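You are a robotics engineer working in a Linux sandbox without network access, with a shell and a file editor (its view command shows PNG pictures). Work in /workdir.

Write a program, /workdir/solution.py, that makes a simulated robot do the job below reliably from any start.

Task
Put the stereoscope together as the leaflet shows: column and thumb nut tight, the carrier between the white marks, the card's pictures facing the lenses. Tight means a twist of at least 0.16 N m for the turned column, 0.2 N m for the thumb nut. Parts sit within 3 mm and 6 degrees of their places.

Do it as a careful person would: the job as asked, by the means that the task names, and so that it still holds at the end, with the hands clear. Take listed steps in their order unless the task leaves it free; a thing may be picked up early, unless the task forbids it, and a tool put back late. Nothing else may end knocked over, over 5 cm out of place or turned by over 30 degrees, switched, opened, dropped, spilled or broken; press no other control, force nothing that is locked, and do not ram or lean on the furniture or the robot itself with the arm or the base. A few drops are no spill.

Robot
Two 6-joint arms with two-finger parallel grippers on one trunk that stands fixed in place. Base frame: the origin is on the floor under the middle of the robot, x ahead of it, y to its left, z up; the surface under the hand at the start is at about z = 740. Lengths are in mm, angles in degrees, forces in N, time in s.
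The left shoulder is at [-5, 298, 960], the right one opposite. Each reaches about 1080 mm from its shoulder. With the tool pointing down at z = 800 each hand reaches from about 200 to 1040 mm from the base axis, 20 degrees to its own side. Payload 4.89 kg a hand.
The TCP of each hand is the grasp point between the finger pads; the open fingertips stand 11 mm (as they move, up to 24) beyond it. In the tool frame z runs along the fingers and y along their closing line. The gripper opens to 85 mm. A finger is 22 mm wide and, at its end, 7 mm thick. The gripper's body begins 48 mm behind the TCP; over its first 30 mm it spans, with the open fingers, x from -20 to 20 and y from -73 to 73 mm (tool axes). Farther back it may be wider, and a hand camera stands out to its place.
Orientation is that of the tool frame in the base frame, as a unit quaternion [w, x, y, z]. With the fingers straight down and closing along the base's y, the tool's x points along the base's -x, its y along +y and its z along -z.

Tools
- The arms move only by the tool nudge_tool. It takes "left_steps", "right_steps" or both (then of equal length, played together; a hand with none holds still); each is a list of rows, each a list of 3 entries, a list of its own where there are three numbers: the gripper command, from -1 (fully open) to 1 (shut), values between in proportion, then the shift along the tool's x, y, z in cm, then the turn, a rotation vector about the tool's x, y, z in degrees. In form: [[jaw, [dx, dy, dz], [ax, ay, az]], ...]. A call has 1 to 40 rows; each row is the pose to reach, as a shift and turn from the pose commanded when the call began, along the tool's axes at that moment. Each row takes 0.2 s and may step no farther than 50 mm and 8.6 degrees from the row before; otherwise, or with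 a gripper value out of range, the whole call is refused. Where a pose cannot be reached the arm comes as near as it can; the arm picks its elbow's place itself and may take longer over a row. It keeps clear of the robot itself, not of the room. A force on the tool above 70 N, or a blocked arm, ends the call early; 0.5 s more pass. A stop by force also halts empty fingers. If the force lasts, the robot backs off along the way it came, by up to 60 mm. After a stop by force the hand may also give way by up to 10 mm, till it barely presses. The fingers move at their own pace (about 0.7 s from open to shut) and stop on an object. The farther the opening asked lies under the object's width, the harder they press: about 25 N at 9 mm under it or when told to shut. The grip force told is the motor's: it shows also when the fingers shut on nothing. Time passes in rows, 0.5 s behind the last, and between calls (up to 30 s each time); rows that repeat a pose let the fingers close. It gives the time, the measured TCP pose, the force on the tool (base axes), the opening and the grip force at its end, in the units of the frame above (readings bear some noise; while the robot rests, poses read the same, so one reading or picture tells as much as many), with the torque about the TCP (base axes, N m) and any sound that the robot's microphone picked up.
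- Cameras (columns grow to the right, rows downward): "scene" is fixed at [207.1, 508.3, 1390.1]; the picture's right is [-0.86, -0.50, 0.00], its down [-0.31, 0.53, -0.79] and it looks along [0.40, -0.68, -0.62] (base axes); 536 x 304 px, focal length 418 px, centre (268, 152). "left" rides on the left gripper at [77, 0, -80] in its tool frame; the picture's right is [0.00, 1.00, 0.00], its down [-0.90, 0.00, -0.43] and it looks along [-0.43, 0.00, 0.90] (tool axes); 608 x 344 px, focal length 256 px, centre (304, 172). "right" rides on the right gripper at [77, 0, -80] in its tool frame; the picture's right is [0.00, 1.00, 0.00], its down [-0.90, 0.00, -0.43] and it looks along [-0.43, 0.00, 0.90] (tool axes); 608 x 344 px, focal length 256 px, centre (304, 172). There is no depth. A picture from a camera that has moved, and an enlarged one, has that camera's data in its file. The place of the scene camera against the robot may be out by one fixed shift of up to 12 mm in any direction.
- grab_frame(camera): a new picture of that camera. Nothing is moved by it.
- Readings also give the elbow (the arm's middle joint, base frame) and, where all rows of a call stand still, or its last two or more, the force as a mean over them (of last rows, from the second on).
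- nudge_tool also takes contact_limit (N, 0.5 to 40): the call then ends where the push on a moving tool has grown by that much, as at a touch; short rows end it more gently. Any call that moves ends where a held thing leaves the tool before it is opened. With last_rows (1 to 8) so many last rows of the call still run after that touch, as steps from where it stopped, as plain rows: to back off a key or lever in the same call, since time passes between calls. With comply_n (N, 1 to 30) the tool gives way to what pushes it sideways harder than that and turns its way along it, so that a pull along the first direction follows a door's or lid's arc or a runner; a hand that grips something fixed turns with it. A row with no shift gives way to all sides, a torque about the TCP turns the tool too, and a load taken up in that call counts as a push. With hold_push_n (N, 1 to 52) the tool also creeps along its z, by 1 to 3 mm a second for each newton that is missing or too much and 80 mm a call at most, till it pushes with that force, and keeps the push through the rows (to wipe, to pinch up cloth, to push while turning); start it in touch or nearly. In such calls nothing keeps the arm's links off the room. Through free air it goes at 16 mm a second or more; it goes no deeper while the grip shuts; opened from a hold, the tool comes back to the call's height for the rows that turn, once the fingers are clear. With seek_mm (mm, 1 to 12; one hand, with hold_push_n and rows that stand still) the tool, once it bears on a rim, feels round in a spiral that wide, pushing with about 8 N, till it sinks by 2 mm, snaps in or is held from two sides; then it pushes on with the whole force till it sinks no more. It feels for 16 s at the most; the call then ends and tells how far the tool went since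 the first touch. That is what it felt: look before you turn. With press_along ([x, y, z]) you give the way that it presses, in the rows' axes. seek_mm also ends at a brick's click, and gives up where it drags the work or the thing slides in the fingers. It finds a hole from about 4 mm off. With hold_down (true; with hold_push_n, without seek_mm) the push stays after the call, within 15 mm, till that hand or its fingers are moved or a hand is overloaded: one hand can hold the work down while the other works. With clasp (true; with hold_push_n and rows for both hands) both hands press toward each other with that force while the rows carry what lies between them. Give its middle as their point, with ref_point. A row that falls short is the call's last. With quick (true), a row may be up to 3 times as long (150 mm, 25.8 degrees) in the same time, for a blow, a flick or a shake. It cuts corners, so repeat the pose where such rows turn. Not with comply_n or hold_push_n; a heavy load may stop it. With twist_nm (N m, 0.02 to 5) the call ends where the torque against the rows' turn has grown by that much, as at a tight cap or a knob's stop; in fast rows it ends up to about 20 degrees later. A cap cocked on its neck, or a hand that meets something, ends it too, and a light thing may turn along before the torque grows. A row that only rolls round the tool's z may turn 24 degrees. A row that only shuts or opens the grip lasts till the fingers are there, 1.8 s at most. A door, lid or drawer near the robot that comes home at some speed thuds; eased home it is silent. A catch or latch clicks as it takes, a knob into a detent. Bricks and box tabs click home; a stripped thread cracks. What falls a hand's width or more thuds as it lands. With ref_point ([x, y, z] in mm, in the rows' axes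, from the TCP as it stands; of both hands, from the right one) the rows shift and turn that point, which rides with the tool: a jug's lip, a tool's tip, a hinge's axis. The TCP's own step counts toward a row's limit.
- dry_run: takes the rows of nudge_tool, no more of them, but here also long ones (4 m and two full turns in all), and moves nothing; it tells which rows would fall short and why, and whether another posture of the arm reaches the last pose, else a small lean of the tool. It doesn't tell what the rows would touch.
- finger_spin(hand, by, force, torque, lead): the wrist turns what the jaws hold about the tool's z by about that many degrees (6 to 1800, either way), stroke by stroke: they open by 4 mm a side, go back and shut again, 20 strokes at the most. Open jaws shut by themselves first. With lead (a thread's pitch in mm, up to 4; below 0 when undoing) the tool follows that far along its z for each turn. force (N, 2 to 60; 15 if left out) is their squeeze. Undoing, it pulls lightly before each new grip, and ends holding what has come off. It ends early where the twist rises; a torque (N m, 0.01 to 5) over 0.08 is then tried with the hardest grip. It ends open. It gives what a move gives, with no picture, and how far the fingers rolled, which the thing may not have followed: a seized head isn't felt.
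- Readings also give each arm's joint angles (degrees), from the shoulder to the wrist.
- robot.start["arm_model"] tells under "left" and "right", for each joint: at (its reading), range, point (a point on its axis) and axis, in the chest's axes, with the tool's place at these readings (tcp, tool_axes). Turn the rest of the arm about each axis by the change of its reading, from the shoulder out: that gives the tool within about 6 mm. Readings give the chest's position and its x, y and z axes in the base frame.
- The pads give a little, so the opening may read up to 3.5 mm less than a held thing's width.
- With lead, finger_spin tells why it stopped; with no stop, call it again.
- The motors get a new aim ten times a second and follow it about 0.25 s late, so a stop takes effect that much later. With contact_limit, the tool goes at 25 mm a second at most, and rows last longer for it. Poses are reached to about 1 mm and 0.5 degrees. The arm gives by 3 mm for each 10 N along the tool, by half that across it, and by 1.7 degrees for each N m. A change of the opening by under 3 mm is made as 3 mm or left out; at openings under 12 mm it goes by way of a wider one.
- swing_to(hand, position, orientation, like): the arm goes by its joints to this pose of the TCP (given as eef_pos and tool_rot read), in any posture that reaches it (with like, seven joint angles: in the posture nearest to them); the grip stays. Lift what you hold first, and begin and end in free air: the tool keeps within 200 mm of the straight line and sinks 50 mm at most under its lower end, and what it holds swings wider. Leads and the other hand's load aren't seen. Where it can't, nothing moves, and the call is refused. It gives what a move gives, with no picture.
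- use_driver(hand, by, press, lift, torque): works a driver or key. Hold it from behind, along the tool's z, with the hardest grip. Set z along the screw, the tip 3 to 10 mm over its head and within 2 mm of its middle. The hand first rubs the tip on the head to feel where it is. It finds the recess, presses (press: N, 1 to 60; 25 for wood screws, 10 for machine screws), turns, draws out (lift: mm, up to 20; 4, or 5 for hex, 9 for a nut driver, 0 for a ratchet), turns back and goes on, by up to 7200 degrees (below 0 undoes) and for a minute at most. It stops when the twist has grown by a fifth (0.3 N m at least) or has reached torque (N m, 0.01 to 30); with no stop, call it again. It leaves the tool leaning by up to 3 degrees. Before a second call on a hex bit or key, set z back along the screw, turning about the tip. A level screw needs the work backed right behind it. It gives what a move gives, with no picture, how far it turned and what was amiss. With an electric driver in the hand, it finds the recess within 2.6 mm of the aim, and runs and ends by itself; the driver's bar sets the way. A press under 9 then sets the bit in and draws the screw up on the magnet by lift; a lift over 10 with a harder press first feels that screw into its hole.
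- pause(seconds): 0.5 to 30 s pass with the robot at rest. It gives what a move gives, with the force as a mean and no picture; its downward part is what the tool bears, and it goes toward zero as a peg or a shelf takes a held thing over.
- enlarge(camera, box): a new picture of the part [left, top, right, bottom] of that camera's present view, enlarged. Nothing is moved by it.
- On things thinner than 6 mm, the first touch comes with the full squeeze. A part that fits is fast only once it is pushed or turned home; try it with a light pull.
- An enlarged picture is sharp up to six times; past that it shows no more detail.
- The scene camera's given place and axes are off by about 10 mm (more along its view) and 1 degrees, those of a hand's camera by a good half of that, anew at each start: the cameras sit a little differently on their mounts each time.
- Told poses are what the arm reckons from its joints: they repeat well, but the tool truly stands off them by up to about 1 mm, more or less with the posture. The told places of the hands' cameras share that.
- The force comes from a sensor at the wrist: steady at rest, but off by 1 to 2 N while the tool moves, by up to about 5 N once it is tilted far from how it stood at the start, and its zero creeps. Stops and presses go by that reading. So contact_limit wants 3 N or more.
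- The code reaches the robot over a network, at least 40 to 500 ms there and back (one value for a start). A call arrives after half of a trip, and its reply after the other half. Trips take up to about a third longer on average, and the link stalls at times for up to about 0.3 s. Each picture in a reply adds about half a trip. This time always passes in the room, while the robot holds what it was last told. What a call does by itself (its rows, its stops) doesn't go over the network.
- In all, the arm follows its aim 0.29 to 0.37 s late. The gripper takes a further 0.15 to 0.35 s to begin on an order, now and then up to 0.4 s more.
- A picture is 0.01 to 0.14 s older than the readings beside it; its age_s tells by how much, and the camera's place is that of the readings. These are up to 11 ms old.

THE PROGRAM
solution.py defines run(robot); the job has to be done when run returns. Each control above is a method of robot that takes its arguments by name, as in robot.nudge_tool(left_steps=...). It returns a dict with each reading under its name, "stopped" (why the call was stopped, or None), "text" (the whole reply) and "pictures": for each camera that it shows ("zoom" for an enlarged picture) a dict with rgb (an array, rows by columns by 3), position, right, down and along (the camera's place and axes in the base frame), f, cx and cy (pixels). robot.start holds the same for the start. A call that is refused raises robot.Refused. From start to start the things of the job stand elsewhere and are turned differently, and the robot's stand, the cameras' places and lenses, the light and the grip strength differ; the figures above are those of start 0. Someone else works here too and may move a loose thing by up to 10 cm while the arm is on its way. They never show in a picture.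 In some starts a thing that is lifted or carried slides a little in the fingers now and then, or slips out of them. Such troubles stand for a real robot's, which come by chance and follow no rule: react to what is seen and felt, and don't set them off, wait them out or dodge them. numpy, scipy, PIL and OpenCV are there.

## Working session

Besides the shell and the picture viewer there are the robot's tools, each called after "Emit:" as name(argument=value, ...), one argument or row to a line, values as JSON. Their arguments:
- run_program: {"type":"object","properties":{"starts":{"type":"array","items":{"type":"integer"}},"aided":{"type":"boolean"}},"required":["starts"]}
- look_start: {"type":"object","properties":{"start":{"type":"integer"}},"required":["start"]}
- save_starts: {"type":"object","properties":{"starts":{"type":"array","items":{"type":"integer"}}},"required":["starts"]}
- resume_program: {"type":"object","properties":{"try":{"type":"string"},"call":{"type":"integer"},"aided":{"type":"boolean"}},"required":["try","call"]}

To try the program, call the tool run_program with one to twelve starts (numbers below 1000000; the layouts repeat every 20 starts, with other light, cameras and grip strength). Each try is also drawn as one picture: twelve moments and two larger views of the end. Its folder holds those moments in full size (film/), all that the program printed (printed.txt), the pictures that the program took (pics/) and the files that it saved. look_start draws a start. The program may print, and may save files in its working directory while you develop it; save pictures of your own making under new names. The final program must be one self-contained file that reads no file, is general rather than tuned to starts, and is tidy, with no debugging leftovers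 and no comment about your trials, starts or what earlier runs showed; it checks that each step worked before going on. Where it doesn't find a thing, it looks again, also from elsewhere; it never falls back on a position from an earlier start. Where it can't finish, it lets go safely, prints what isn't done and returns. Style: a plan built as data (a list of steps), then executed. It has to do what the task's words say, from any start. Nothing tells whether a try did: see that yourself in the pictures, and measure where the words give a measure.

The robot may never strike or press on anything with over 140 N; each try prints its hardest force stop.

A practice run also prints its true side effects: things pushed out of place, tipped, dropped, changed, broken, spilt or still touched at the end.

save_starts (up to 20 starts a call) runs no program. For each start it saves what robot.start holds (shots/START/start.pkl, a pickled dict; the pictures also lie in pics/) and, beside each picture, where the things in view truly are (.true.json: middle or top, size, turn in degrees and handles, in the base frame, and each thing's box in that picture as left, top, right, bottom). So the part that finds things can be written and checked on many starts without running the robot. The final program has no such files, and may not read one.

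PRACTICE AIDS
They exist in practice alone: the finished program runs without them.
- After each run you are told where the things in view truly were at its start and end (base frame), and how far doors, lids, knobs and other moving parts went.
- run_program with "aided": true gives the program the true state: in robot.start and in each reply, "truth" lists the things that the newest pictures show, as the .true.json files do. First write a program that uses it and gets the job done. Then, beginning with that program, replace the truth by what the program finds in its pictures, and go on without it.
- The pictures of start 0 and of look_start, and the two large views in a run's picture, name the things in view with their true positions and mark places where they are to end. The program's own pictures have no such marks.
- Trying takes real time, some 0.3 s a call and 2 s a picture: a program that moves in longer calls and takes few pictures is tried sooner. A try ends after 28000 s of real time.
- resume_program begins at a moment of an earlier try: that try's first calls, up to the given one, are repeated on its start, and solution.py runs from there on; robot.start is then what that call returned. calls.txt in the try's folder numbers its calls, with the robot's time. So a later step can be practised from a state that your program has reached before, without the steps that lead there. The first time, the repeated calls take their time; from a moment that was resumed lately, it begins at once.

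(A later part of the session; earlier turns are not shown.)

View /workdir/dev/t.png

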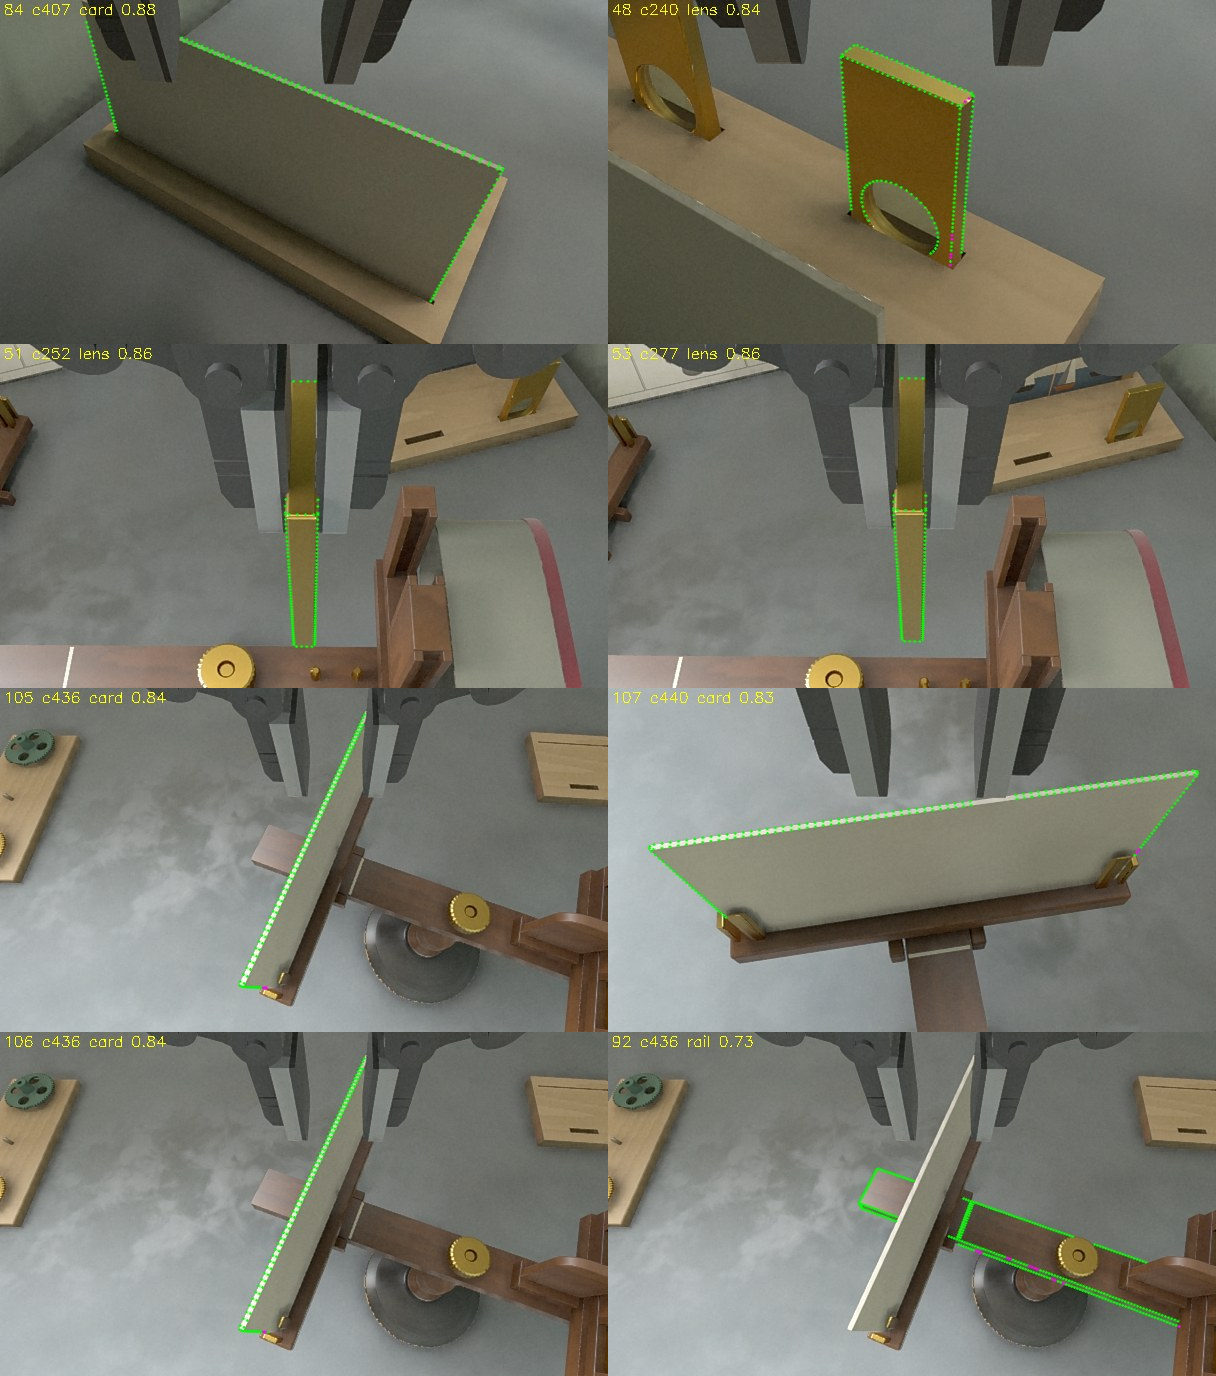

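```bash
cd /workdir; wc -l dev/src/*; cat dev/src/10_geom* dev/src/15_parts*
```

```text
  269 dev/src/10_geom.py
  172 dev/src/15_parts.py
  245 dev/src/20_vision.py
  261 dev/src/25_hand.py
  159 dev/src/30_search.py
  200 dev/src/40_room.py
  256 dev/src/50_bench.py
  335 dev/src/60_job.py
 1897 total
"""Assembles the stereoscope as its leaflet shows. Lengths are in mm, angles in degrees, poses 4 x 4 matrices."""
import collections
import contextlib
import copy
import functools
import itertools
from dataclasses import dataclass, field, replace

import cv2
import numpy as np
from scipy import ndimage
from scipy.linalg import block_diag
from scipy.spatial import ConvexHull
from scipy.spatial.distance import cdist
from scipy.spatial.transform import Rotation

# ----------------------------------------------------------------------------------------------------------------
# Poses
# ----------------------------------------------------------------------------------------------------------------

TABLE = 740.0
UP = np.array([0.0, 0.0, 1.0])
inv = np.linalg.inv
norm = np.linalg.norm


def frame(position=(0, 0, 0), axes=np.eye(3)):
    pose = np.eye(4)
    pose[:3, :3], pose[:3, 3] = axes, position
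    return pose


def shift(x=0.0, y=0.0, z=0.0):
    return frame((x, y, z))


def turn(x=0.0, y=0.0, z=0.0):
    return frame(axes=Rotation.from_rotvec([x, y, z], degrees=True).as_matrix())


def from_vector(v):
    """The pose of a shift and a rotation vector."""
    return shift(*v[:3]) @ turn(*v[3:])


def to_vector(pose):
    return np.r_[pose[:3, 3], Rotation.from_matrix(pose[:3, :3]).as_rotvec(degrees=True)]


def apply(pose, points):
    return np.asarray(points, float) @ pose[:3, :3].T + pose[:3, 3]


def unit(v):
    return v / np.maximum(norm(v, axis=-1, keepdims=True), 1e-9)


def angle(a, b):
    return float(np.degrees(np.arccos(np.clip(unit(a) @ unit(b), -1, 1))))


def heading(v):
    return float(np.degrees(np.arctan2(v[1], v[0])))


def raised(pose, height):
    return shift(z=height) @ pose


def levelled(pose, z):
    return shift(*pose[:2, 3], z) @ turn(z=heading(pose[:3, 0]))


def straightened(pose):
    """The same pose, or an upright one if it leans only a little."""
    return levelled(pose, pose[2, 3]) if angle(pose[:3, 2], UP) < 6 else pose


def apart(a, b):
    """The distance between two poses as seen from above."""
    return norm(a[:2, 3] - b[:2, 3])


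def gap(a, b):
    """The distance and the angle between two poses."""
    v = to_vector(inv(a) @ b)
    return norm(v[:3]), norm(v[3:])


def between(a, b, step=45.0, swing=8.0):
    """Evenly spaced poses on the straight way from a (left out) to b."""
    v = to_vector(inv(a) @ b)
    count = int(max(1, np.ceil(norm(v[:3]) / step), np.ceil(norm(v[3:]) / swing)))
    return [a @ from_vector(v * i / count) for i in range(1, count + 1)]


# ----------------------------------------------------------------------------------------------------------------
# Shapes
# ----------------------------------------------------------------------------------------------------------------

class Piece:
    """A convex solid of one material."""

    def __init__(self, points, material, bevel=0.0):
        points = np.array(points, float)
        hull = ConvexHull(points)
        self.material, self.bevel = material, bevel
        self.points = points[hull.vertices]
        self.planes = hull.equations[np.unique(np.round(hull.equations, 3) + 0.0, axis=0, return_index=True)[1]]
        self.triangles, self.normals = points[hull.simplices], hull.equations[:, :3]
        self.edges = [(*points[np.delete(hull.simplices[i], k)], self.normals[i], self.normals[j])
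                      for i, neighbours in enumerate(hull.neighbors) for k, j in enumerate(neighbours)
                      if j > i and self.normals[i] @ self.normals[j] < 0.99999]
        self.low, self.high = self.points.min(0), self.points.max(0)
        self.middle = (self.low + self.high) / 2
        self.radius = norm(self.points - self.middle, axis=1).max()

    def distance(self, points):
        """A lower bound of the distance from the solid; below zero inside."""
        return (points @ self.planes[:, :3].T + self.planes[:, 3]).max(-1)

    def hides(self, points, eye):
        """Which of the points the solid hides from the eye."""
        at_points = points @ self.planes[:, :3].T + self.planes[:, 3]
        at_eye = self.planes[:, :3] @ eye + self.planes[:, 3]
        with np.errstate(divide='ignore', invalid='ignore'):
            crossing = at_points / (at_points - at_eye)
        enter = np.where(at_points > 0, np.where(at_eye > 0, 2.0, crossing), 0.0).max(1)
        leave = np.where((at_points <= 0) & (at_eye > 0), crossing, 1.0).min(1)
        return enter < leave


def box(x, y, z, material, bevel=0.0):
    """A box from its three ranges; a single number stands for a range from minus that to plus that."""
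    return Piece(list(itertools.product(*[(-r, r) if np.isscalar(r) else r for r in (x, y, z)])), material, bevel)


def circle(radius, z, x=0.0, y=0.0, sides=32):
    a = np.arange(sides) * 2 * np.pi / sides
    return np.c_[x + radius * np.cos(a), y + radius * np.sin(a), np.full(sides, z)]


def lathe(profile, material, x=0.0, y=0.0, sides=32):
    """A turned solid from (radius, height) pairs."""
    return Piece(np.vstack([circle(r, z, x, y, sides) for r, z in profile]), material)


def painted(points, normal, closed=False):
    """The edges of a line that is drawn on a face."""
    points, normal = np.array(points, float), np.array(normal, float)
    return [(a, b, normal, normal) for a, b in zip(points, np.roll(points, -1, 0))][:None if closed else -1]


class Shape:
    """Convex pieces, with points spread along their edges and over their skin."""

    def __init__(self, pieces, lines=(), spacing=1.5):
        self.pieces = pieces
        self.corners = np.vstack([p.points for p in pieces])
        self.low, self.high = self.corners.min(0), self.corners.max(0)
        self.middle, self.radius = (self.low + self.high) / 2, norm(self.high - self.low) / 2
        self._spread_edges(lines, spacing)
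        self._spread_skin(2 * spacing)
        self.sparse = np.vstack([self.corners[::1 + len(self.corners) // 120], self.skin[::1 + len(self.skin) // 150]])

    def distance(self, points, without=None):
        return np.min([p.distance(points) for p in self.pieces if p is not without] + [np.full(len(points), 1e3)], 0)

    def _spread_edges(self, lines, spacing):
        rows = []
        for piece in [None] + self.pieces:
            found = []
            for a, b, left, right in (piece.edges if piece else lines):
                count = int(max(1, round(norm(b - a) / spacing)))
                sharp = not piece or left @ right < 0.85
                found += [np.r_[a + (b - a) * (i + 0.5) / count, unit(b - a), left, right, sharp,
                                piece.bevel if piece and sharp else 0.0] for i in range(count)]
            found = np.array(found).reshape(-1, 14)
            if piece:
                at, left, right = found[:, :3], found[:, 6:9], found[:, 9:12]
                for probe in (2 * left - right, 2 * right - left, left + right):
                    found[self.distance(at + 0.2 * probe, piece) < 0, 12] = -1
            rows.append(found[found[:, 12] >= 0])
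        rows = np.vstack(rows)
        self.at, self.along, self.left, self.right = np.split(rows[:, :12], 4, 1)
        self.sharp, self.bevel = rows[:, 12] > 0, rows[:, 13]

    def _spread_skin(self, spacing):
        chance = np.random.default_rng(0)
        skin, normals, materials = [], [], []
        for piece in self.pieces:
            t = piece.triangles
            area = norm(np.cross(t[:, 1] - t[:, 0], t[:, 2] - t[:, 0]), axis=1) / 2
            picks = chance.choice(len(t), int(area.sum() / spacing ** 2) + 4, p=area / area.sum())
            points = np.einsum('nk,nkd->nd', chance.dirichlet([1, 1, 1], len(picks)), t[picks])
            bare = self.distance(points + 0.2 * piece.normals[picks], piece) > 0
            skin.append(points[bare])
            normals.append(piece.normals[picks][bare])
            materials += [piece.material] * int(bare.sum())
        self.skin, self.skin_normals, self.skin_materials = np.vstack(skin), np.vstack(normals), np.array(materials)

    def hides(self, points, eye):
        covered = np.zeros(len(points), bool)
        rays = eye - points
        lengths = np.maximum((rays ** 2).sum(1), 1e-9)

        def passing(thing):
            offsets = thing.middle - points
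            nearest = np.clip((offsets * rays).sum(1) / lengths, 0, 1)
            return ((offsets - nearest[:, None] * rays) ** 2).sum(1) < thing.radius ** 2

        for piece in self.pieces if passing(self).any() else ():
            near = ~covered & passing(piece)
            if near.any():
                covered[near] = piece.hides(points[near], eye)
        return covered

    def outline(self, eye):
        """The edge points that show from the eye: their places, directions, numbers, and which lie on a contour."""
        sight = unit(eye - self.at)
        left, right = (self.left * sight).sum(1), (self.right * sight).sum(1)
        contour = left * right < 0
        index = np.flatnonzero(contour | (self.sharp & (left > 0.08) & (right > 0.08)))
        outward = unit(self.left[index] + self.right[index])
        index, outward = (a[~self.hides(self.at[index] + 0.25 * outward, eye)] for a in (index, outward))
        across = unit(np.cross(self.along[index], sight[index]))
        across *= np.sign((across * outward).sum(1))[:, None]
        rounded = np.where(contour[index, None], across, outward) - self.left[index] - self.right[index]
        return self.at[index] + self.bevel[index, None] * rounded, self.along[index], index, contour[index]


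@dataclass(eq=False)
class Body:
    """A shape at a pose."""
    shape: Shape
    pose: np.ndarray
    kind: str = ''

    @property
    def middle(self):
        return apply(self.pose, self.shape.middle)

    def balls(self, pose=None):
        """Points all over the body, at its own pose or another, as balls of no size."""
        points = apply(self.pose if pose is None else pose, self.shape.sparse)
        return np.c_[points, np.zeros(len(points))]

    def clearance(self, balls):
        """The least distance from balls (rows of x, y, z, radius), as far as it is under 40 mm."""
        points, radii, least = apply(inv(self.pose), balls[:, :3]), balls[:, 3], 40.0
        near = norm(np.clip(points, self.shape.low, self.shape.high) - points, axis=1) - radii < least
        points, radii = points[near], radii[near]
        for piece in self.shape.pieces if len(points) else ():
            boxed = norm(np.clip(points, piece.low, piece.high) - points, axis=1) - radii
            near = boxed < least
            if near.any():
                least = min(least, np.maximum(piece.distance(points[near]) - radii[near], boxed[near]).min())
        return least


def hidden(points, eye, screens):
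    """Which of the points the bodies hide from the eye."""
    covered = np.zeros(len(points), bool)
    for body in screens:
        back = inv(body.pose)
        covered |= body.shape.hides(apply(back, points), apply(back, eye))
    return covered


# ----------------------------------------------------------------------------------------------------------------
# The parts. Each has its origin in the middle of its underside, z up and x along the rail, from the hood to the card.
# ----------------------------------------------------------------------------------------------------------------

SIDES = (-1, 1)
HOOD_X, BOARD_X, FIN_X, CARRIER_X = -118.0, -85.0, -53.0, 100.0
PINS = [(x, side * 9.0) for x in (HOOD_X, BOARD_X) for side in SIDES] + [(FIN_X + side * 10, 0) for side in SIDES]
LENS_Y = 31.0


def mirrored(low, high):
    return [(low, high), (-high, -low)]


def oval(x, half_width, half_height):
    a = np.arange(40) * 2 * np.pi / 40
    c, s = np.cos(a).round(9), np.sin(a).round(9)
    return np.c_[np.full(40, x), half_width * np.sign(c) * abs(c) ** 0.55, 37 + half_height * np.sign(s) * abs(s) ** 0.55]


def make_shapes():
    foot = Shape([lathe([(59.5, 0), (59.5, 11), (51, 16), (21, 24)], 'iron', sides=48),
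                  lathe([(19, 24), (18, 26)], 'iron'),
                  lathe([(4, 26), (4, 37), (3.2, 38)], 'steel', sides=16)], spacing=2.0)
    column = Shape([lathe([(18.3, 0), (18.3, 7), (13, 13)], 'wood'),
                    lathe([(13, 13), (13, 16), (16, 29), (16, 51), (10.7, 78)], 'wood'),
                    lathe([(10.7, 78), (15, 86), (15, 94)], 'wood'),
                    lathe([(3.8, 94), (3.8, 117), (3, 118)], 'brass', sides=16)])
    marks = [line for x in (79, 81, 119, 121) for line in painted([(x, -15, 12), (x, 15, 12)], UP)]
    rail = Shape([box((-140, 160), 16, (0, 12), 'wood', 0.5)]
                 + [lathe([(2.3, 12), (2.3, 19), (1.3, 22)], 'brass', x, y, 12) for x, y in PINS],
                 marks + painted(circle(4.5, 12, sides=16), UP, True), spacing=2.0)
    nut = Shape([lathe([(13.3, 3), (13.3, 13), (12.5, 14)], 'brass'), lathe([(9, 0), (9, 3)], 'brass')],
                painted(circle(4.2, 14, sides=16), UP, True))
    hood = Shape([Piece(np.vstack([oval(x, 61, 24.5) for x in (-17.5, 23.5)]), 'tin'),
                  Piece(np.vstack([oval(x, 61, 24.5) for x in (-23.5, -17.5)]), 'felt'),
                  box(20, 20, (0, 13), 'wood', 0.5)], spacing=2.0)
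    board = Shape([box(10.5, 60, (0, 12), 'wood', 0.5), box(7, 60, (12, 20), 'wood', 0.5),
                   box(7, 13.5, (20, 74), 'wood', 0.5)]
                  + [box(7, y, (20, 74), 'wood', 0.5) for y in mirrored(48.5, 60)]
                  + [box(x, y, (20, 74), 'wood', 0.3) for x in mirrored(3.5, 7)
                     for y in mirrored(13.5, 17.5) + mirrored(44.5, 48.5)])
    window = [circle(12.8, 0, sides=24)[:, [2, 0, 1]] + (side * 3, 0, 19) for side in SIDES]
    lens = Shape([box(3, 17, (0, 66), 'brass', 0.5)],
                 [line for ring, side in zip(window, SIDES) for line in painted(ring, (side, 0, 0), True)])
    arch = [(side * (7 + 12 * np.cos(a)), y, 48 + 12 * np.sin(a))
            for side in SIDES for y in (-3, 3) for a in np.linspace(0, np.pi / 2, 7)]
    fin = Shape([box(19, 9, (0, 12), 'wood', 0.5),
                 Piece(arch + list(itertools.product((-19, 19), (-3, 3), [12])), 'wood', 0.5)])
    clip = [(1.5, 24), (4.4, 24), (4.4, 58), (4, 58), (1.5, 50)]
    carrier = Shape([box(11, 96, (12, 24), 'wood', 0.8)]
                    + [box(19, y, (0, 12), 'wood', 0.8) for y in mirrored(17, 24)]
                    + [Piece([(side * x, y, z) for x, z in clip for y in ys], 'brass')
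                       for side in SIDES for ys in mirrored(79.5, 85.5)]
                    + [box(4, y, (24, 46), 'brass') for y in mirrored(91, 94)], spacing=2.0)
    card = Shape([box((-0.8, 0), 89, (0, 89), 'print'), box((0, 0.8), 89, (0, 89), 'pasteboard')], spacing=2.5)
    holder = Shape([box(52, 98, (0, 16), 'beech')], spacing=3.0)
    leaflet = Shape([Piece([(x, side * 210, z) for side in SIDES for x, z in ((0, 0), (153, 265), (193, 0))], 'paper')],
                    spacing=8.0)
    return dict(leaflet=leaflet, foot=foot, column=column, rail=rail, nut=nut, hood=hood, board=board,
                lens=lens, fin=fin, carrier=carrier, card=card, holder=holder)


SHAPES = make_shapes()

# The hues of each material against those of the table, and how much they vary.
COLOURS = dict(wood=((0.32, 0.21, -0.75), (0.12, 0.12, 0.5)), brass=((0.24, 0.70, -0.6), (0.12, 0.22, 0.5)),
               beech=((0.21, 0.31, -0.25), (0.07, 0.10, 0.4)), iron=((0.05, 0.06, -0.75), (0.08, 0.10, 0.35)),
               tin=((0.04, 0.04, 0.3), (0.07, 0.10, 0.6)), felt=((0.50, 0.03, -0.3), (0.18, 0.12, 0.6)),
               paper=((0.06, 0.06, 0.35), (0.08, 0.10, 0.4)), print=((0.14, 0.28, -0.2), (0.2, 0.25, 0.5)),
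               pasteboard=((0.03, 0.03, -0.9), (0.07, 0.09, 0.5)))


@dataclass(frozen=True)
class Hold:
    """A way to grip a part: the pads' middle, the closing line, the width there and how far the tips go past it."""
    point: tuple
    closing: tuple
    width: float
    reach: float
    cost: float = 0.0
    leans: tuple = (0, 12, -12, 24, -24, 36, -36)
    fitting: bool = True

    @property
    def approach(self):
        """The opening with which the fingers come and go."""
        return round(max(self.width + 14, 20))

    def tool(self, lean, flip):
        """The tool's pose in the part's frame, leaning about the closing line."""
        y = np.array(self.closing, float) * flip
        z = Rotation.from_rotvec(np.array(self.closing, float) * lean, degrees=True).apply(-UP)
        return frame(self.point + z * (self.reach - fingertip(self.width)), np.c_[np.cross(y, z), y, z])


X, Y = (1, 0, 0), (0, 1, 0)
STEEP = (0,) + tuple(side * lean for lean in (15, 30, 45, 52, 60, 75, 90) for side in SIDES)
HOLDS = dict(
    column=[Hold((0, 0, 75), Y, 30, 18, leans=(0,)), Hold((0, 0, 42), Y, 32, 8, 1, STEEP, False)],
    rail=[Hold((x, 0, 8), Y, 32, reach, abs(x - 12) / 60 + (5.5 - reach) / 10)
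          for x in (12, 35, -15, 60) for reach in (5.5, 3, 0.5)],
    nut=[Hold((0, 0, 9), Y, 26.5, 5.5, leans=(0,)), Hold((0, 0, 9), Y, 26.5, 2.5, 1, fitting=False)],
    hood=[Hold((0, 0, 60), X, 47, 14)],
    board=[Hold((0, 0, 69), X, 14, reach, (5 - reach) / 5) for reach in (5, 3, 1)]
    + [Hold((0, 0, 60), Y, 35, 8, 1, STEEP, False)],
    lens=[Hold((0, 0, 60), X, 6, reach, (11 - reach) / 30) for reach in (11, 4, 2, 0)],
    fin=[Hold((0, 0, 46), Y, 6, reach, (12 - reach) / 30) for reach in (12, 4)],
    carrier=[Hold((0, y, 19), X, 22, reach, abs(y) / 60 + (4.5 - reach) / 5)
             for y, reach in ((0, 4.5), (0, 2), (42, 4.5), (-42, 4.5))],
    card=[Hold((0, y, 78), X, 1.6, 10, abs(y) / 60) for y in (0, 30, -30)])
TURNS = dict(column=12, nut=12, foot=12, board=2, lens=2, fin=2, carrier=2, holder=2)
SLOTS = dict(lens=[(-35, 45, 6), (-35, -45, 6)], card=[(35, 0, 6)])
FALLS = dict(column=[X], nut=[UP], rail=[Y, (0, -1, 0), UP], hood=[X, (-1, 0, 0), UP], board=[X], lens=[X], fin=[Y, X],
             carrier=[X, UP], card=[X])


def likenesses(kind):
    """The turns about its upright axis that leave a part looking the same."""
    count = TURNS.get(kind, 1)
    return [turn(z=360 * i / count) for i in range(count)]


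@dataclass(frozen=True)
class Step:
    """A step of the leaflet: a part goes down by depth onto its base, where it then sits at seat.

    Twist is the torque that it is to be tightened to; berth is how far along the rail it keeps off on its way there.
    """
    part: str
    base: str
    seat: tuple
    depth: float
    twist: float = 0.0
    berth: float = 0.0

    @property
    def rise(self):
        """How far above its seat or its resting place the part is clear of it."""
        return max(self.depth + 14, 30)

    @property
    def slack(self):
        """How far above its seat the part may seem to stop when it has gone in."""
        return self.depth - 2.5 if self.twist else min(self.depth / 2, 7)


PLAN = [Step('column', 'foot', (0, 0, 26), 12, twist=0.16),
        Step('rail', 'column', (0, 0, 94), 24),
        Step('nut', 'column', (0, 0, 106), 12, twist=0.2),
        Step('hood', 'rail', (HOOD_X, 0, 12), 10),
        Step('board', 'rail', (BOARD_X, 0, 12), 10, berth=6),
        Step('lens 1', 'board', (0, LENS_Y, 20), 54),
        Step('lens 2', 'board', (0, -LENS_Y, 20), 54),
        Step('fin', 'rail', (FIN_X, 0, 12), 10, berth=5),
        Step('carrier', 'rail', (CARRIER_X, 0, 0), 12),
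        Step('card', 'carrier', (0, 0, 24), 34)]
STEPS = {step.part: step for step in PLAN}
PITCH = 1.25


def seat_height(name):
    return seat_height(STEPS[name].base) + STEPS[name].seat[2] if name in STEPS else TABLE


def seat_of(step, bodies, bearing):
    """The pose that a step's part is to have; the rail, which can turn on the column, gets the given bearing."""
    seat = levelled(bodies[step.base].pose @ shift(*step.seat), seat_height(step.part))
    return shift(*seat[:3, 3]) @ turn(z=bearing) if step.part == 'rail' else seat
```

```bash
cd /workdir; cat dev/src/20_vision*
```

```text
# ----------------------------------------------------------------------------------------------------------------
# Pictures, and fitting shapes to their edges
# ----------------------------------------------------------------------------------------------------------------

CAMERA = frame((77, 0, -80), np.array([[0, 1, 0], [-0.9026, 0, -0.4306], [-0.4306, 0, 0.9026]]).T)
CAMERA[:3, :3] = Rotation.from_matrix(CAMERA[:3, :3]).as_matrix()
DEGREE = np.pi / 180


class Mount:
    """How a hand camera truly sits against its told place, and the hues that the table has in its pictures."""
    SPREAD = np.array([5.0, 4.0, 8.0, 0.6, 0.6, 0.6])

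    def __init__(self):
        self.pose, self.table = np.eye(4), np.zeros(3)


class View:
    """A picture of a hand camera; screens are the bodies that may hide something in it."""

    def __init__(self, picture, tcp, mount, screens=()):
        self.rgb, self.mount, self.screens = picture['rgb'], mount, list(screens)
        axes = Rotation.from_matrix(np.c_[picture['right'], picture['down'], picture['along']]).as_matrix()
        self.tool = frame(tcp, axes @ CAMERA[:3, :3].T)
        self.told = self.tool @ CAMERA
        self.f, self.centre = picture['f'], np.array([picture['cx'], picture['cy']]) - 0.5
        self.size = np.array(self.rgb.shape[1::-1])
        red, green, blue = np.moveaxis(self.rgb.astype(np.float32), 2, 0)
        self.tones = np.dstack([(red + green + blue) / 3, red - green, green - blue])

    @property
    def pose(self):
        return self.told @ self.mount.pose

    def from_tool(self):
        """The same view in the tool's frame, for things that ride with the tool."""
        view, back = copy.copy(self), inv(self.tool)
        view.told, view.tool = CAMERA, np.eye(4)
        view.screens = [replace(body, pose=back @ body.pose) for body in self.screens]
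        return view

    def without(self, body):
        view = copy.copy(self)
        view.screens = [screen for screen in self.screens if screen is not body]
        return view

    def pixels(self, points):
        local = apply(inv(self.pose), points)
        return self.centre + self.f * local[..., :2] / np.maximum(local[..., 2:], 1e-3)

    def holds(self, pixels, margin=0):
        return ((pixels >= margin) & (pixels <= self.size - 1 - margin)).all(-1)

    def hidden(self, points, owner=None):
        return hidden(points, self.pose[:3, 3], [body for body in self.screens if body is not owner])

    def worth(self):
        """For each pixel, how much it tells about the table: nothing where a finger is, little where it looks far."""
        columns, rows = np.meshgrid(*[np.arange(n) for n in self.size])
        rays = unit(np.dstack([columns - self.centre[0], rows - self.centre[1], np.full(rows.shape, self.f)]))
        worth = (np.maximum(0, -rays @ self.pose[2, :3]) ** 3).astype(np.float32)
        for piece in self.screens[-1].shape.pieces:
            corners = np.clip(self.pixels(apply(self.screens[-1].pose, piece.points)), -5000, 5000)
            cv2.fillConvexPoly(worth, cv2.convexHull(corners.astype(np.int32)), 0)
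        return cv2.erode(worth, np.ones((7, 7)), borderValue=0)


def sample(image, pixels):
    flat = pixels.reshape(len(pixels), -1, 2).astype(np.float32)
    values = cv2.remap(image, flat[..., 0], flat[..., 1], cv2.INTER_LINEAR, borderMode=cv2.BORDER_REPLICATE)
    return values.reshape(pixels.shape[:-1] + image.shape[2:])


class Trace:
    """The picture's edges across one body's outline in one view, and how the outline moves with the poses."""
    STEPS, PEAKS = 24, 4

    def __init__(self, view, body, reach):
        to_camera = inv(view.pose) @ body.pose
        at, along, index, contour = body.shape.outline(inv(to_camera)[:3, 3])
        local, tangent = apply(to_camera, at), along @ to_camera[:3, :3].T
        depth = np.maximum(local[:, 2:], 1e-3)
        pixels = view.centre + view.f * local[:, :2] / depth
        course = tangent[:, :2] - local[:, :2] / depth * tangent[:, 2:]
        keep = view.holds(pixels, 4) & (norm(course, axis=1) > 0.2)
        keep[keep] = ~view.hidden(apply(body.pose, at[keep]), body)
        self.count = int(keep.sum())
        if not self.count:
            return
        at, local, depth, course = at[keep], local[keep], depth[keep], course[keep]
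        self.index, self.contour, self.pixels = index[keep], contour[keep], pixels[keep]
        self.weight = np.minimum(norm(course, axis=1), 1) * np.where(self.contour, 1.0, 0.5)
        self.scale = view.f / float(np.median(depth))
        course = unit(course)
        self.normal = np.c_[-course[:, 1], course[:, 0]]
        lever = np.c_[self.normal, -(self.normal * local[:, :2] / depth).sum(1)] * view.f / depth / self.scale
        self.by_mount = -np.c_[lever, np.cross(local, lever) * DEGREE]
        lever = lever @ to_camera[:3, :3]
        self.by_pose = np.c_[lever, np.cross(at, lever) * DEGREE]
        self._find_edges(view, course, reach)

    def _find_edges(self, view, course, reach):
        step = max(0.5, reach * self.scale / self.STEPS)
        steps = np.arange(-self.STEPS - 4, self.STEPS + 5) * step
        aside = np.array([-1, -0.5, 0, 0.5, 1]) * np.clip(0.7 * self.scale, 1.5, 5)
        tones = cv2.GaussianBlur(view.tones, (0, 0), step / 2) if step > 1 else view.tones
        grid = (self.pixels[:, None, None] + steps[:, None, None] * self.normal[:, None, None]
                + aside[:, None] * course[:, None, None])
        profile = sample(tones, grid).mean(2)
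        width = max(1.0, 1.0 / step)
        slope = ndimage.gaussian_filter1d(profile, width, axis=1, order=1) * width * 2.5
        level = ndimage.uniform_filter1d(profile[..., 0], 9, axis=1) + 25
        strength = np.sqrt((slope ** 2) @ np.array([1.0, 2.0, 2.0])) / level
        before, middle, after = strength[:, 3:-5], strength[:, 4:-4], strength[:, 5:-3]
        self.step = step / self.scale
        self.response = middle / (middle + 0.15)
        peaks = np.where((middle > before) & (middle >= after), middle, 0)
        best = np.argsort(-peaks, 1)[:, :self.PEAKS]
        before, middle, after, peaks = (np.take_along_axis(a, best, 1) for a in (before, middle, after, peaks))
        fine = np.clip(0.5 * (before - after) / np.minimum(before - 2 * middle + after, -1e-6), -0.5, 0.5)
        self.offsets = (best - self.STEPS + fine) * self.step
        self.strengths = peaks ** 2 / (peaks ** 2 + 0.12 ** 2)

    def match(self, moved, tolerance):
        """For an outline moved by so much: each point's distance from its edge, and how far to trust that."""
        misses = self.offsets - moved[:, None]
        likely = self.strengths * np.exp(-0.5 * (misses / tolerance) ** 2)
        total = likely.sum(1)
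        return (likely * misses).sum(1) / (total + 1e-9), self.weight * np.minimum(total, 1)


def outer(spread, axes):
    """The stiffness that holds a pose within a spread, which is given along and about other axes than its own."""
    change = np.zeros((6, 6))
    change[:3, :3] = change[3:, 3:] = axes[:3, :3]
    change[:3, 3:] = np.cross(axes[:3, 3], axes[:3, :3].T).T * DEGREE
    return change.T @ np.diag(1 / np.array(spread, float) ** 2) @ change


@dataclass
class Guess:
    """A body to be fitted to its views. It lies within spread of its present pose, along and about the given axes."""
    body: Body
    views: list
    spread: tuple
    axes: np.ndarray = None

    def __post_init__(self):
        self.pose = self.body.pose.copy()
        self.axes = frame(self.body.middle) if self.axes is None else self.axes
        self.stiffness = outer(self.spread, inv(self.axes) @ self.pose)

    def search(self, reach, swing, freedoms=(0, 1, 5)):
        """Moves the body to the best place on a grid of two shifts and a turn, numbered as in spread."""
        traces = [t for t in (Trace(view, self.body, 1.6 * reach) for view in self.views) if t.count]
        shifts = np.linspace(-reach, reach, 21)
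        swings = np.linspace(-swing, swing, 11) if swing else [0]
        grid = np.zeros((21 * 21 * len(swings), 6))
        grid[:, freedoms] = list(itertools.product(shifts, shifts, swings))
        axes = inv(self.body.pose) @ self.axes
        turns = grid[:, 3:] @ axes[:3, :3].T
        moves = np.c_[grid[:, :3] @ axes[:3, :3].T + np.cross(axes[:3, 3], turns) * DEGREE, turns]
        scores = -1e-6 * (grid ** 2).sum(1)
        for t in traces:
            some = np.arange(0, t.count, 1 + t.count // 200)
            places = np.clip(np.rint(moves @ t.by_pose[some].T / t.step).astype(int) + t.STEPS, 0, 2 * t.STEPS)
            scores += t.response[some, places] @ t.weight[some] * t.count / len(some)
        self.body.pose = self.body.pose @ axes @ from_vector(grid[scores.argmax()]) @ inv(axes)


def fit(guesses, reaches=(3.0, 1.5, 1.0), mount=None):
    """Fits bodies, and a camera's mount if one is given, to the edges in their views.

    Returns for each body the share of its outline that lies on edges.
    """
    free = [g.body for g in guesses] + ([mount] if mount else [])
    priors = [g.pose for g in guesses] + ([np.eye(4)] if mount else [])
    stiffness = block_diag(*[g.stiffness for g in guesses], *([np.diag(mount.SPREAD ** -2)] if mount else []))
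    for reach in reaches:
        traces = [(k, Trace(view, g.body, reach)) for k, g in enumerate(guesses) for view in g.views]
        traces = [(k, t) for k, t in traces if t.count]
        strain = np.concatenate([to_vector(inv(prior) @ thing.pose) for prior, thing in zip(priors, free)])
        change = np.zeros(len(strain))
        for narrowing in (0.6, 0.45, 0.35, 0.25, 0.2, 0.2):
            matrix, pull = stiffness.copy(), -stiffness @ (strain + change)
            for k, t in traces:
                columns = np.r_[6 * k:6 * k + 6, 6 * len(guesses):len(strain)]
                slopes = np.c_[t.by_pose, t.by_mount] if mount else t.by_pose
                misses, trust = t.match(slopes @ change[columns], max(reach * narrowing, 0.7 / t.scale))
                weighed = slopes.T * trust / (0.6 ** 2 + (1.5 / t.scale) ** 2)
                matrix[np.ix_(columns, columns)] += weighed @ slopes
                pull[columns] += weighed @ misses
            change += np.linalg.solve(matrix, pull)
        for k, thing in enumerate(free):
            thing.pose = thing.pose @ from_vector(change[6 * k:6 * k + 6])
    return [edge_share(g.body, g.views) for g in guesses]


def edge_share(body, views):
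    """The share of a body's visible outline that lies on edges of the pictures."""
    traces = [t for t in (Trace(view, body, 1.0) for view in views) if t.count]
    found = sum(t.match(np.zeros(t.count), max(0.5, 1.0 / t.scale))[1].sum() for t in traces)
    return float(found / (sum(t.weight.sum() for t in traces) + 5))


def locate(body, views, spread, reach=6.0):
    """Fits a body that is expected within reach of its pose; returns the share of its outline that was found."""
    guess = Guess(body, views, spread)
    share, near = fit([guess], (2.0, 1.2, 0.8))[0], body.pose
    if reach > 3:
        looks_round = TURNS.get(body.kind, 1) > 2 and abs(body.pose[2, 2]) > 0.9
        guess.search(reach, 0 if looks_round else min(10.0, reach / body.shape.radius / DEGREE))
        farther = fit([guess], (2.0, 1.2, 0.8))[0] if max(gap(near, body.pose)) > 0.5 else 0.0
        if farther > share + 0.02:
            return farther
    body.pose = near
    return share


def hues(rgb):
    """Red over green, green over blue and brightness, as logarithms."""
    red, green, blue = np.moveaxis(np.log(np.asarray(rgb, float) + 8), -1, 0)
    return np.stack([red - green, green - blue, (red + green + blue) / 3], -1)


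def colour_share(body, views):
    """How well the views show a body's colours at its pose, from 0 to 1; each of its main materials counts alike."""
    shape, some = body.shape, np.random.default_rng(0).permutation(len(body.shape.skin))[:300]
    some = some[np.isin(shape.skin_materials[some], list(COLOURS))]
    materials, normals = shape.skin_materials[some], shape.skin_normals[some] @ body.pose[:3, :3].T
    points = apply(body.pose, shape.skin[some]) + 0.3 * normals
    means, spreads = np.array([COLOURS[material] for material in materials]).transpose(1, 0, 2)
    matches, counts = np.zeros(len(some)), np.zeros(len(some))
    for view in views:
        pixels, eye = view.pixels(points), view.pose[:3, 3]
        seen = view.holds(pixels) & ((unit(eye - points) * normals).sum(1) > 0.3)
        seen[seen] = ~(view.hidden(points[seen], body) | hidden(points[seen], eye, [body]))
        if seen.any():
            misses = (hues(sample(view.rgb, pixels[seen])) - view.mount.table - means[seen]) / spreads[seen]
            matches[seen] += np.exp(-0.25 * (misses ** 2).sum(1))
            counts += seen
    groups = [materials == m for m in set(materials) if counts[materials == m].sum() > 0.08 * counts.sum()]
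    return float(np.mean([matches[group].sum() / counts[group].sum() for group in groups])) if groups else 0.0
```

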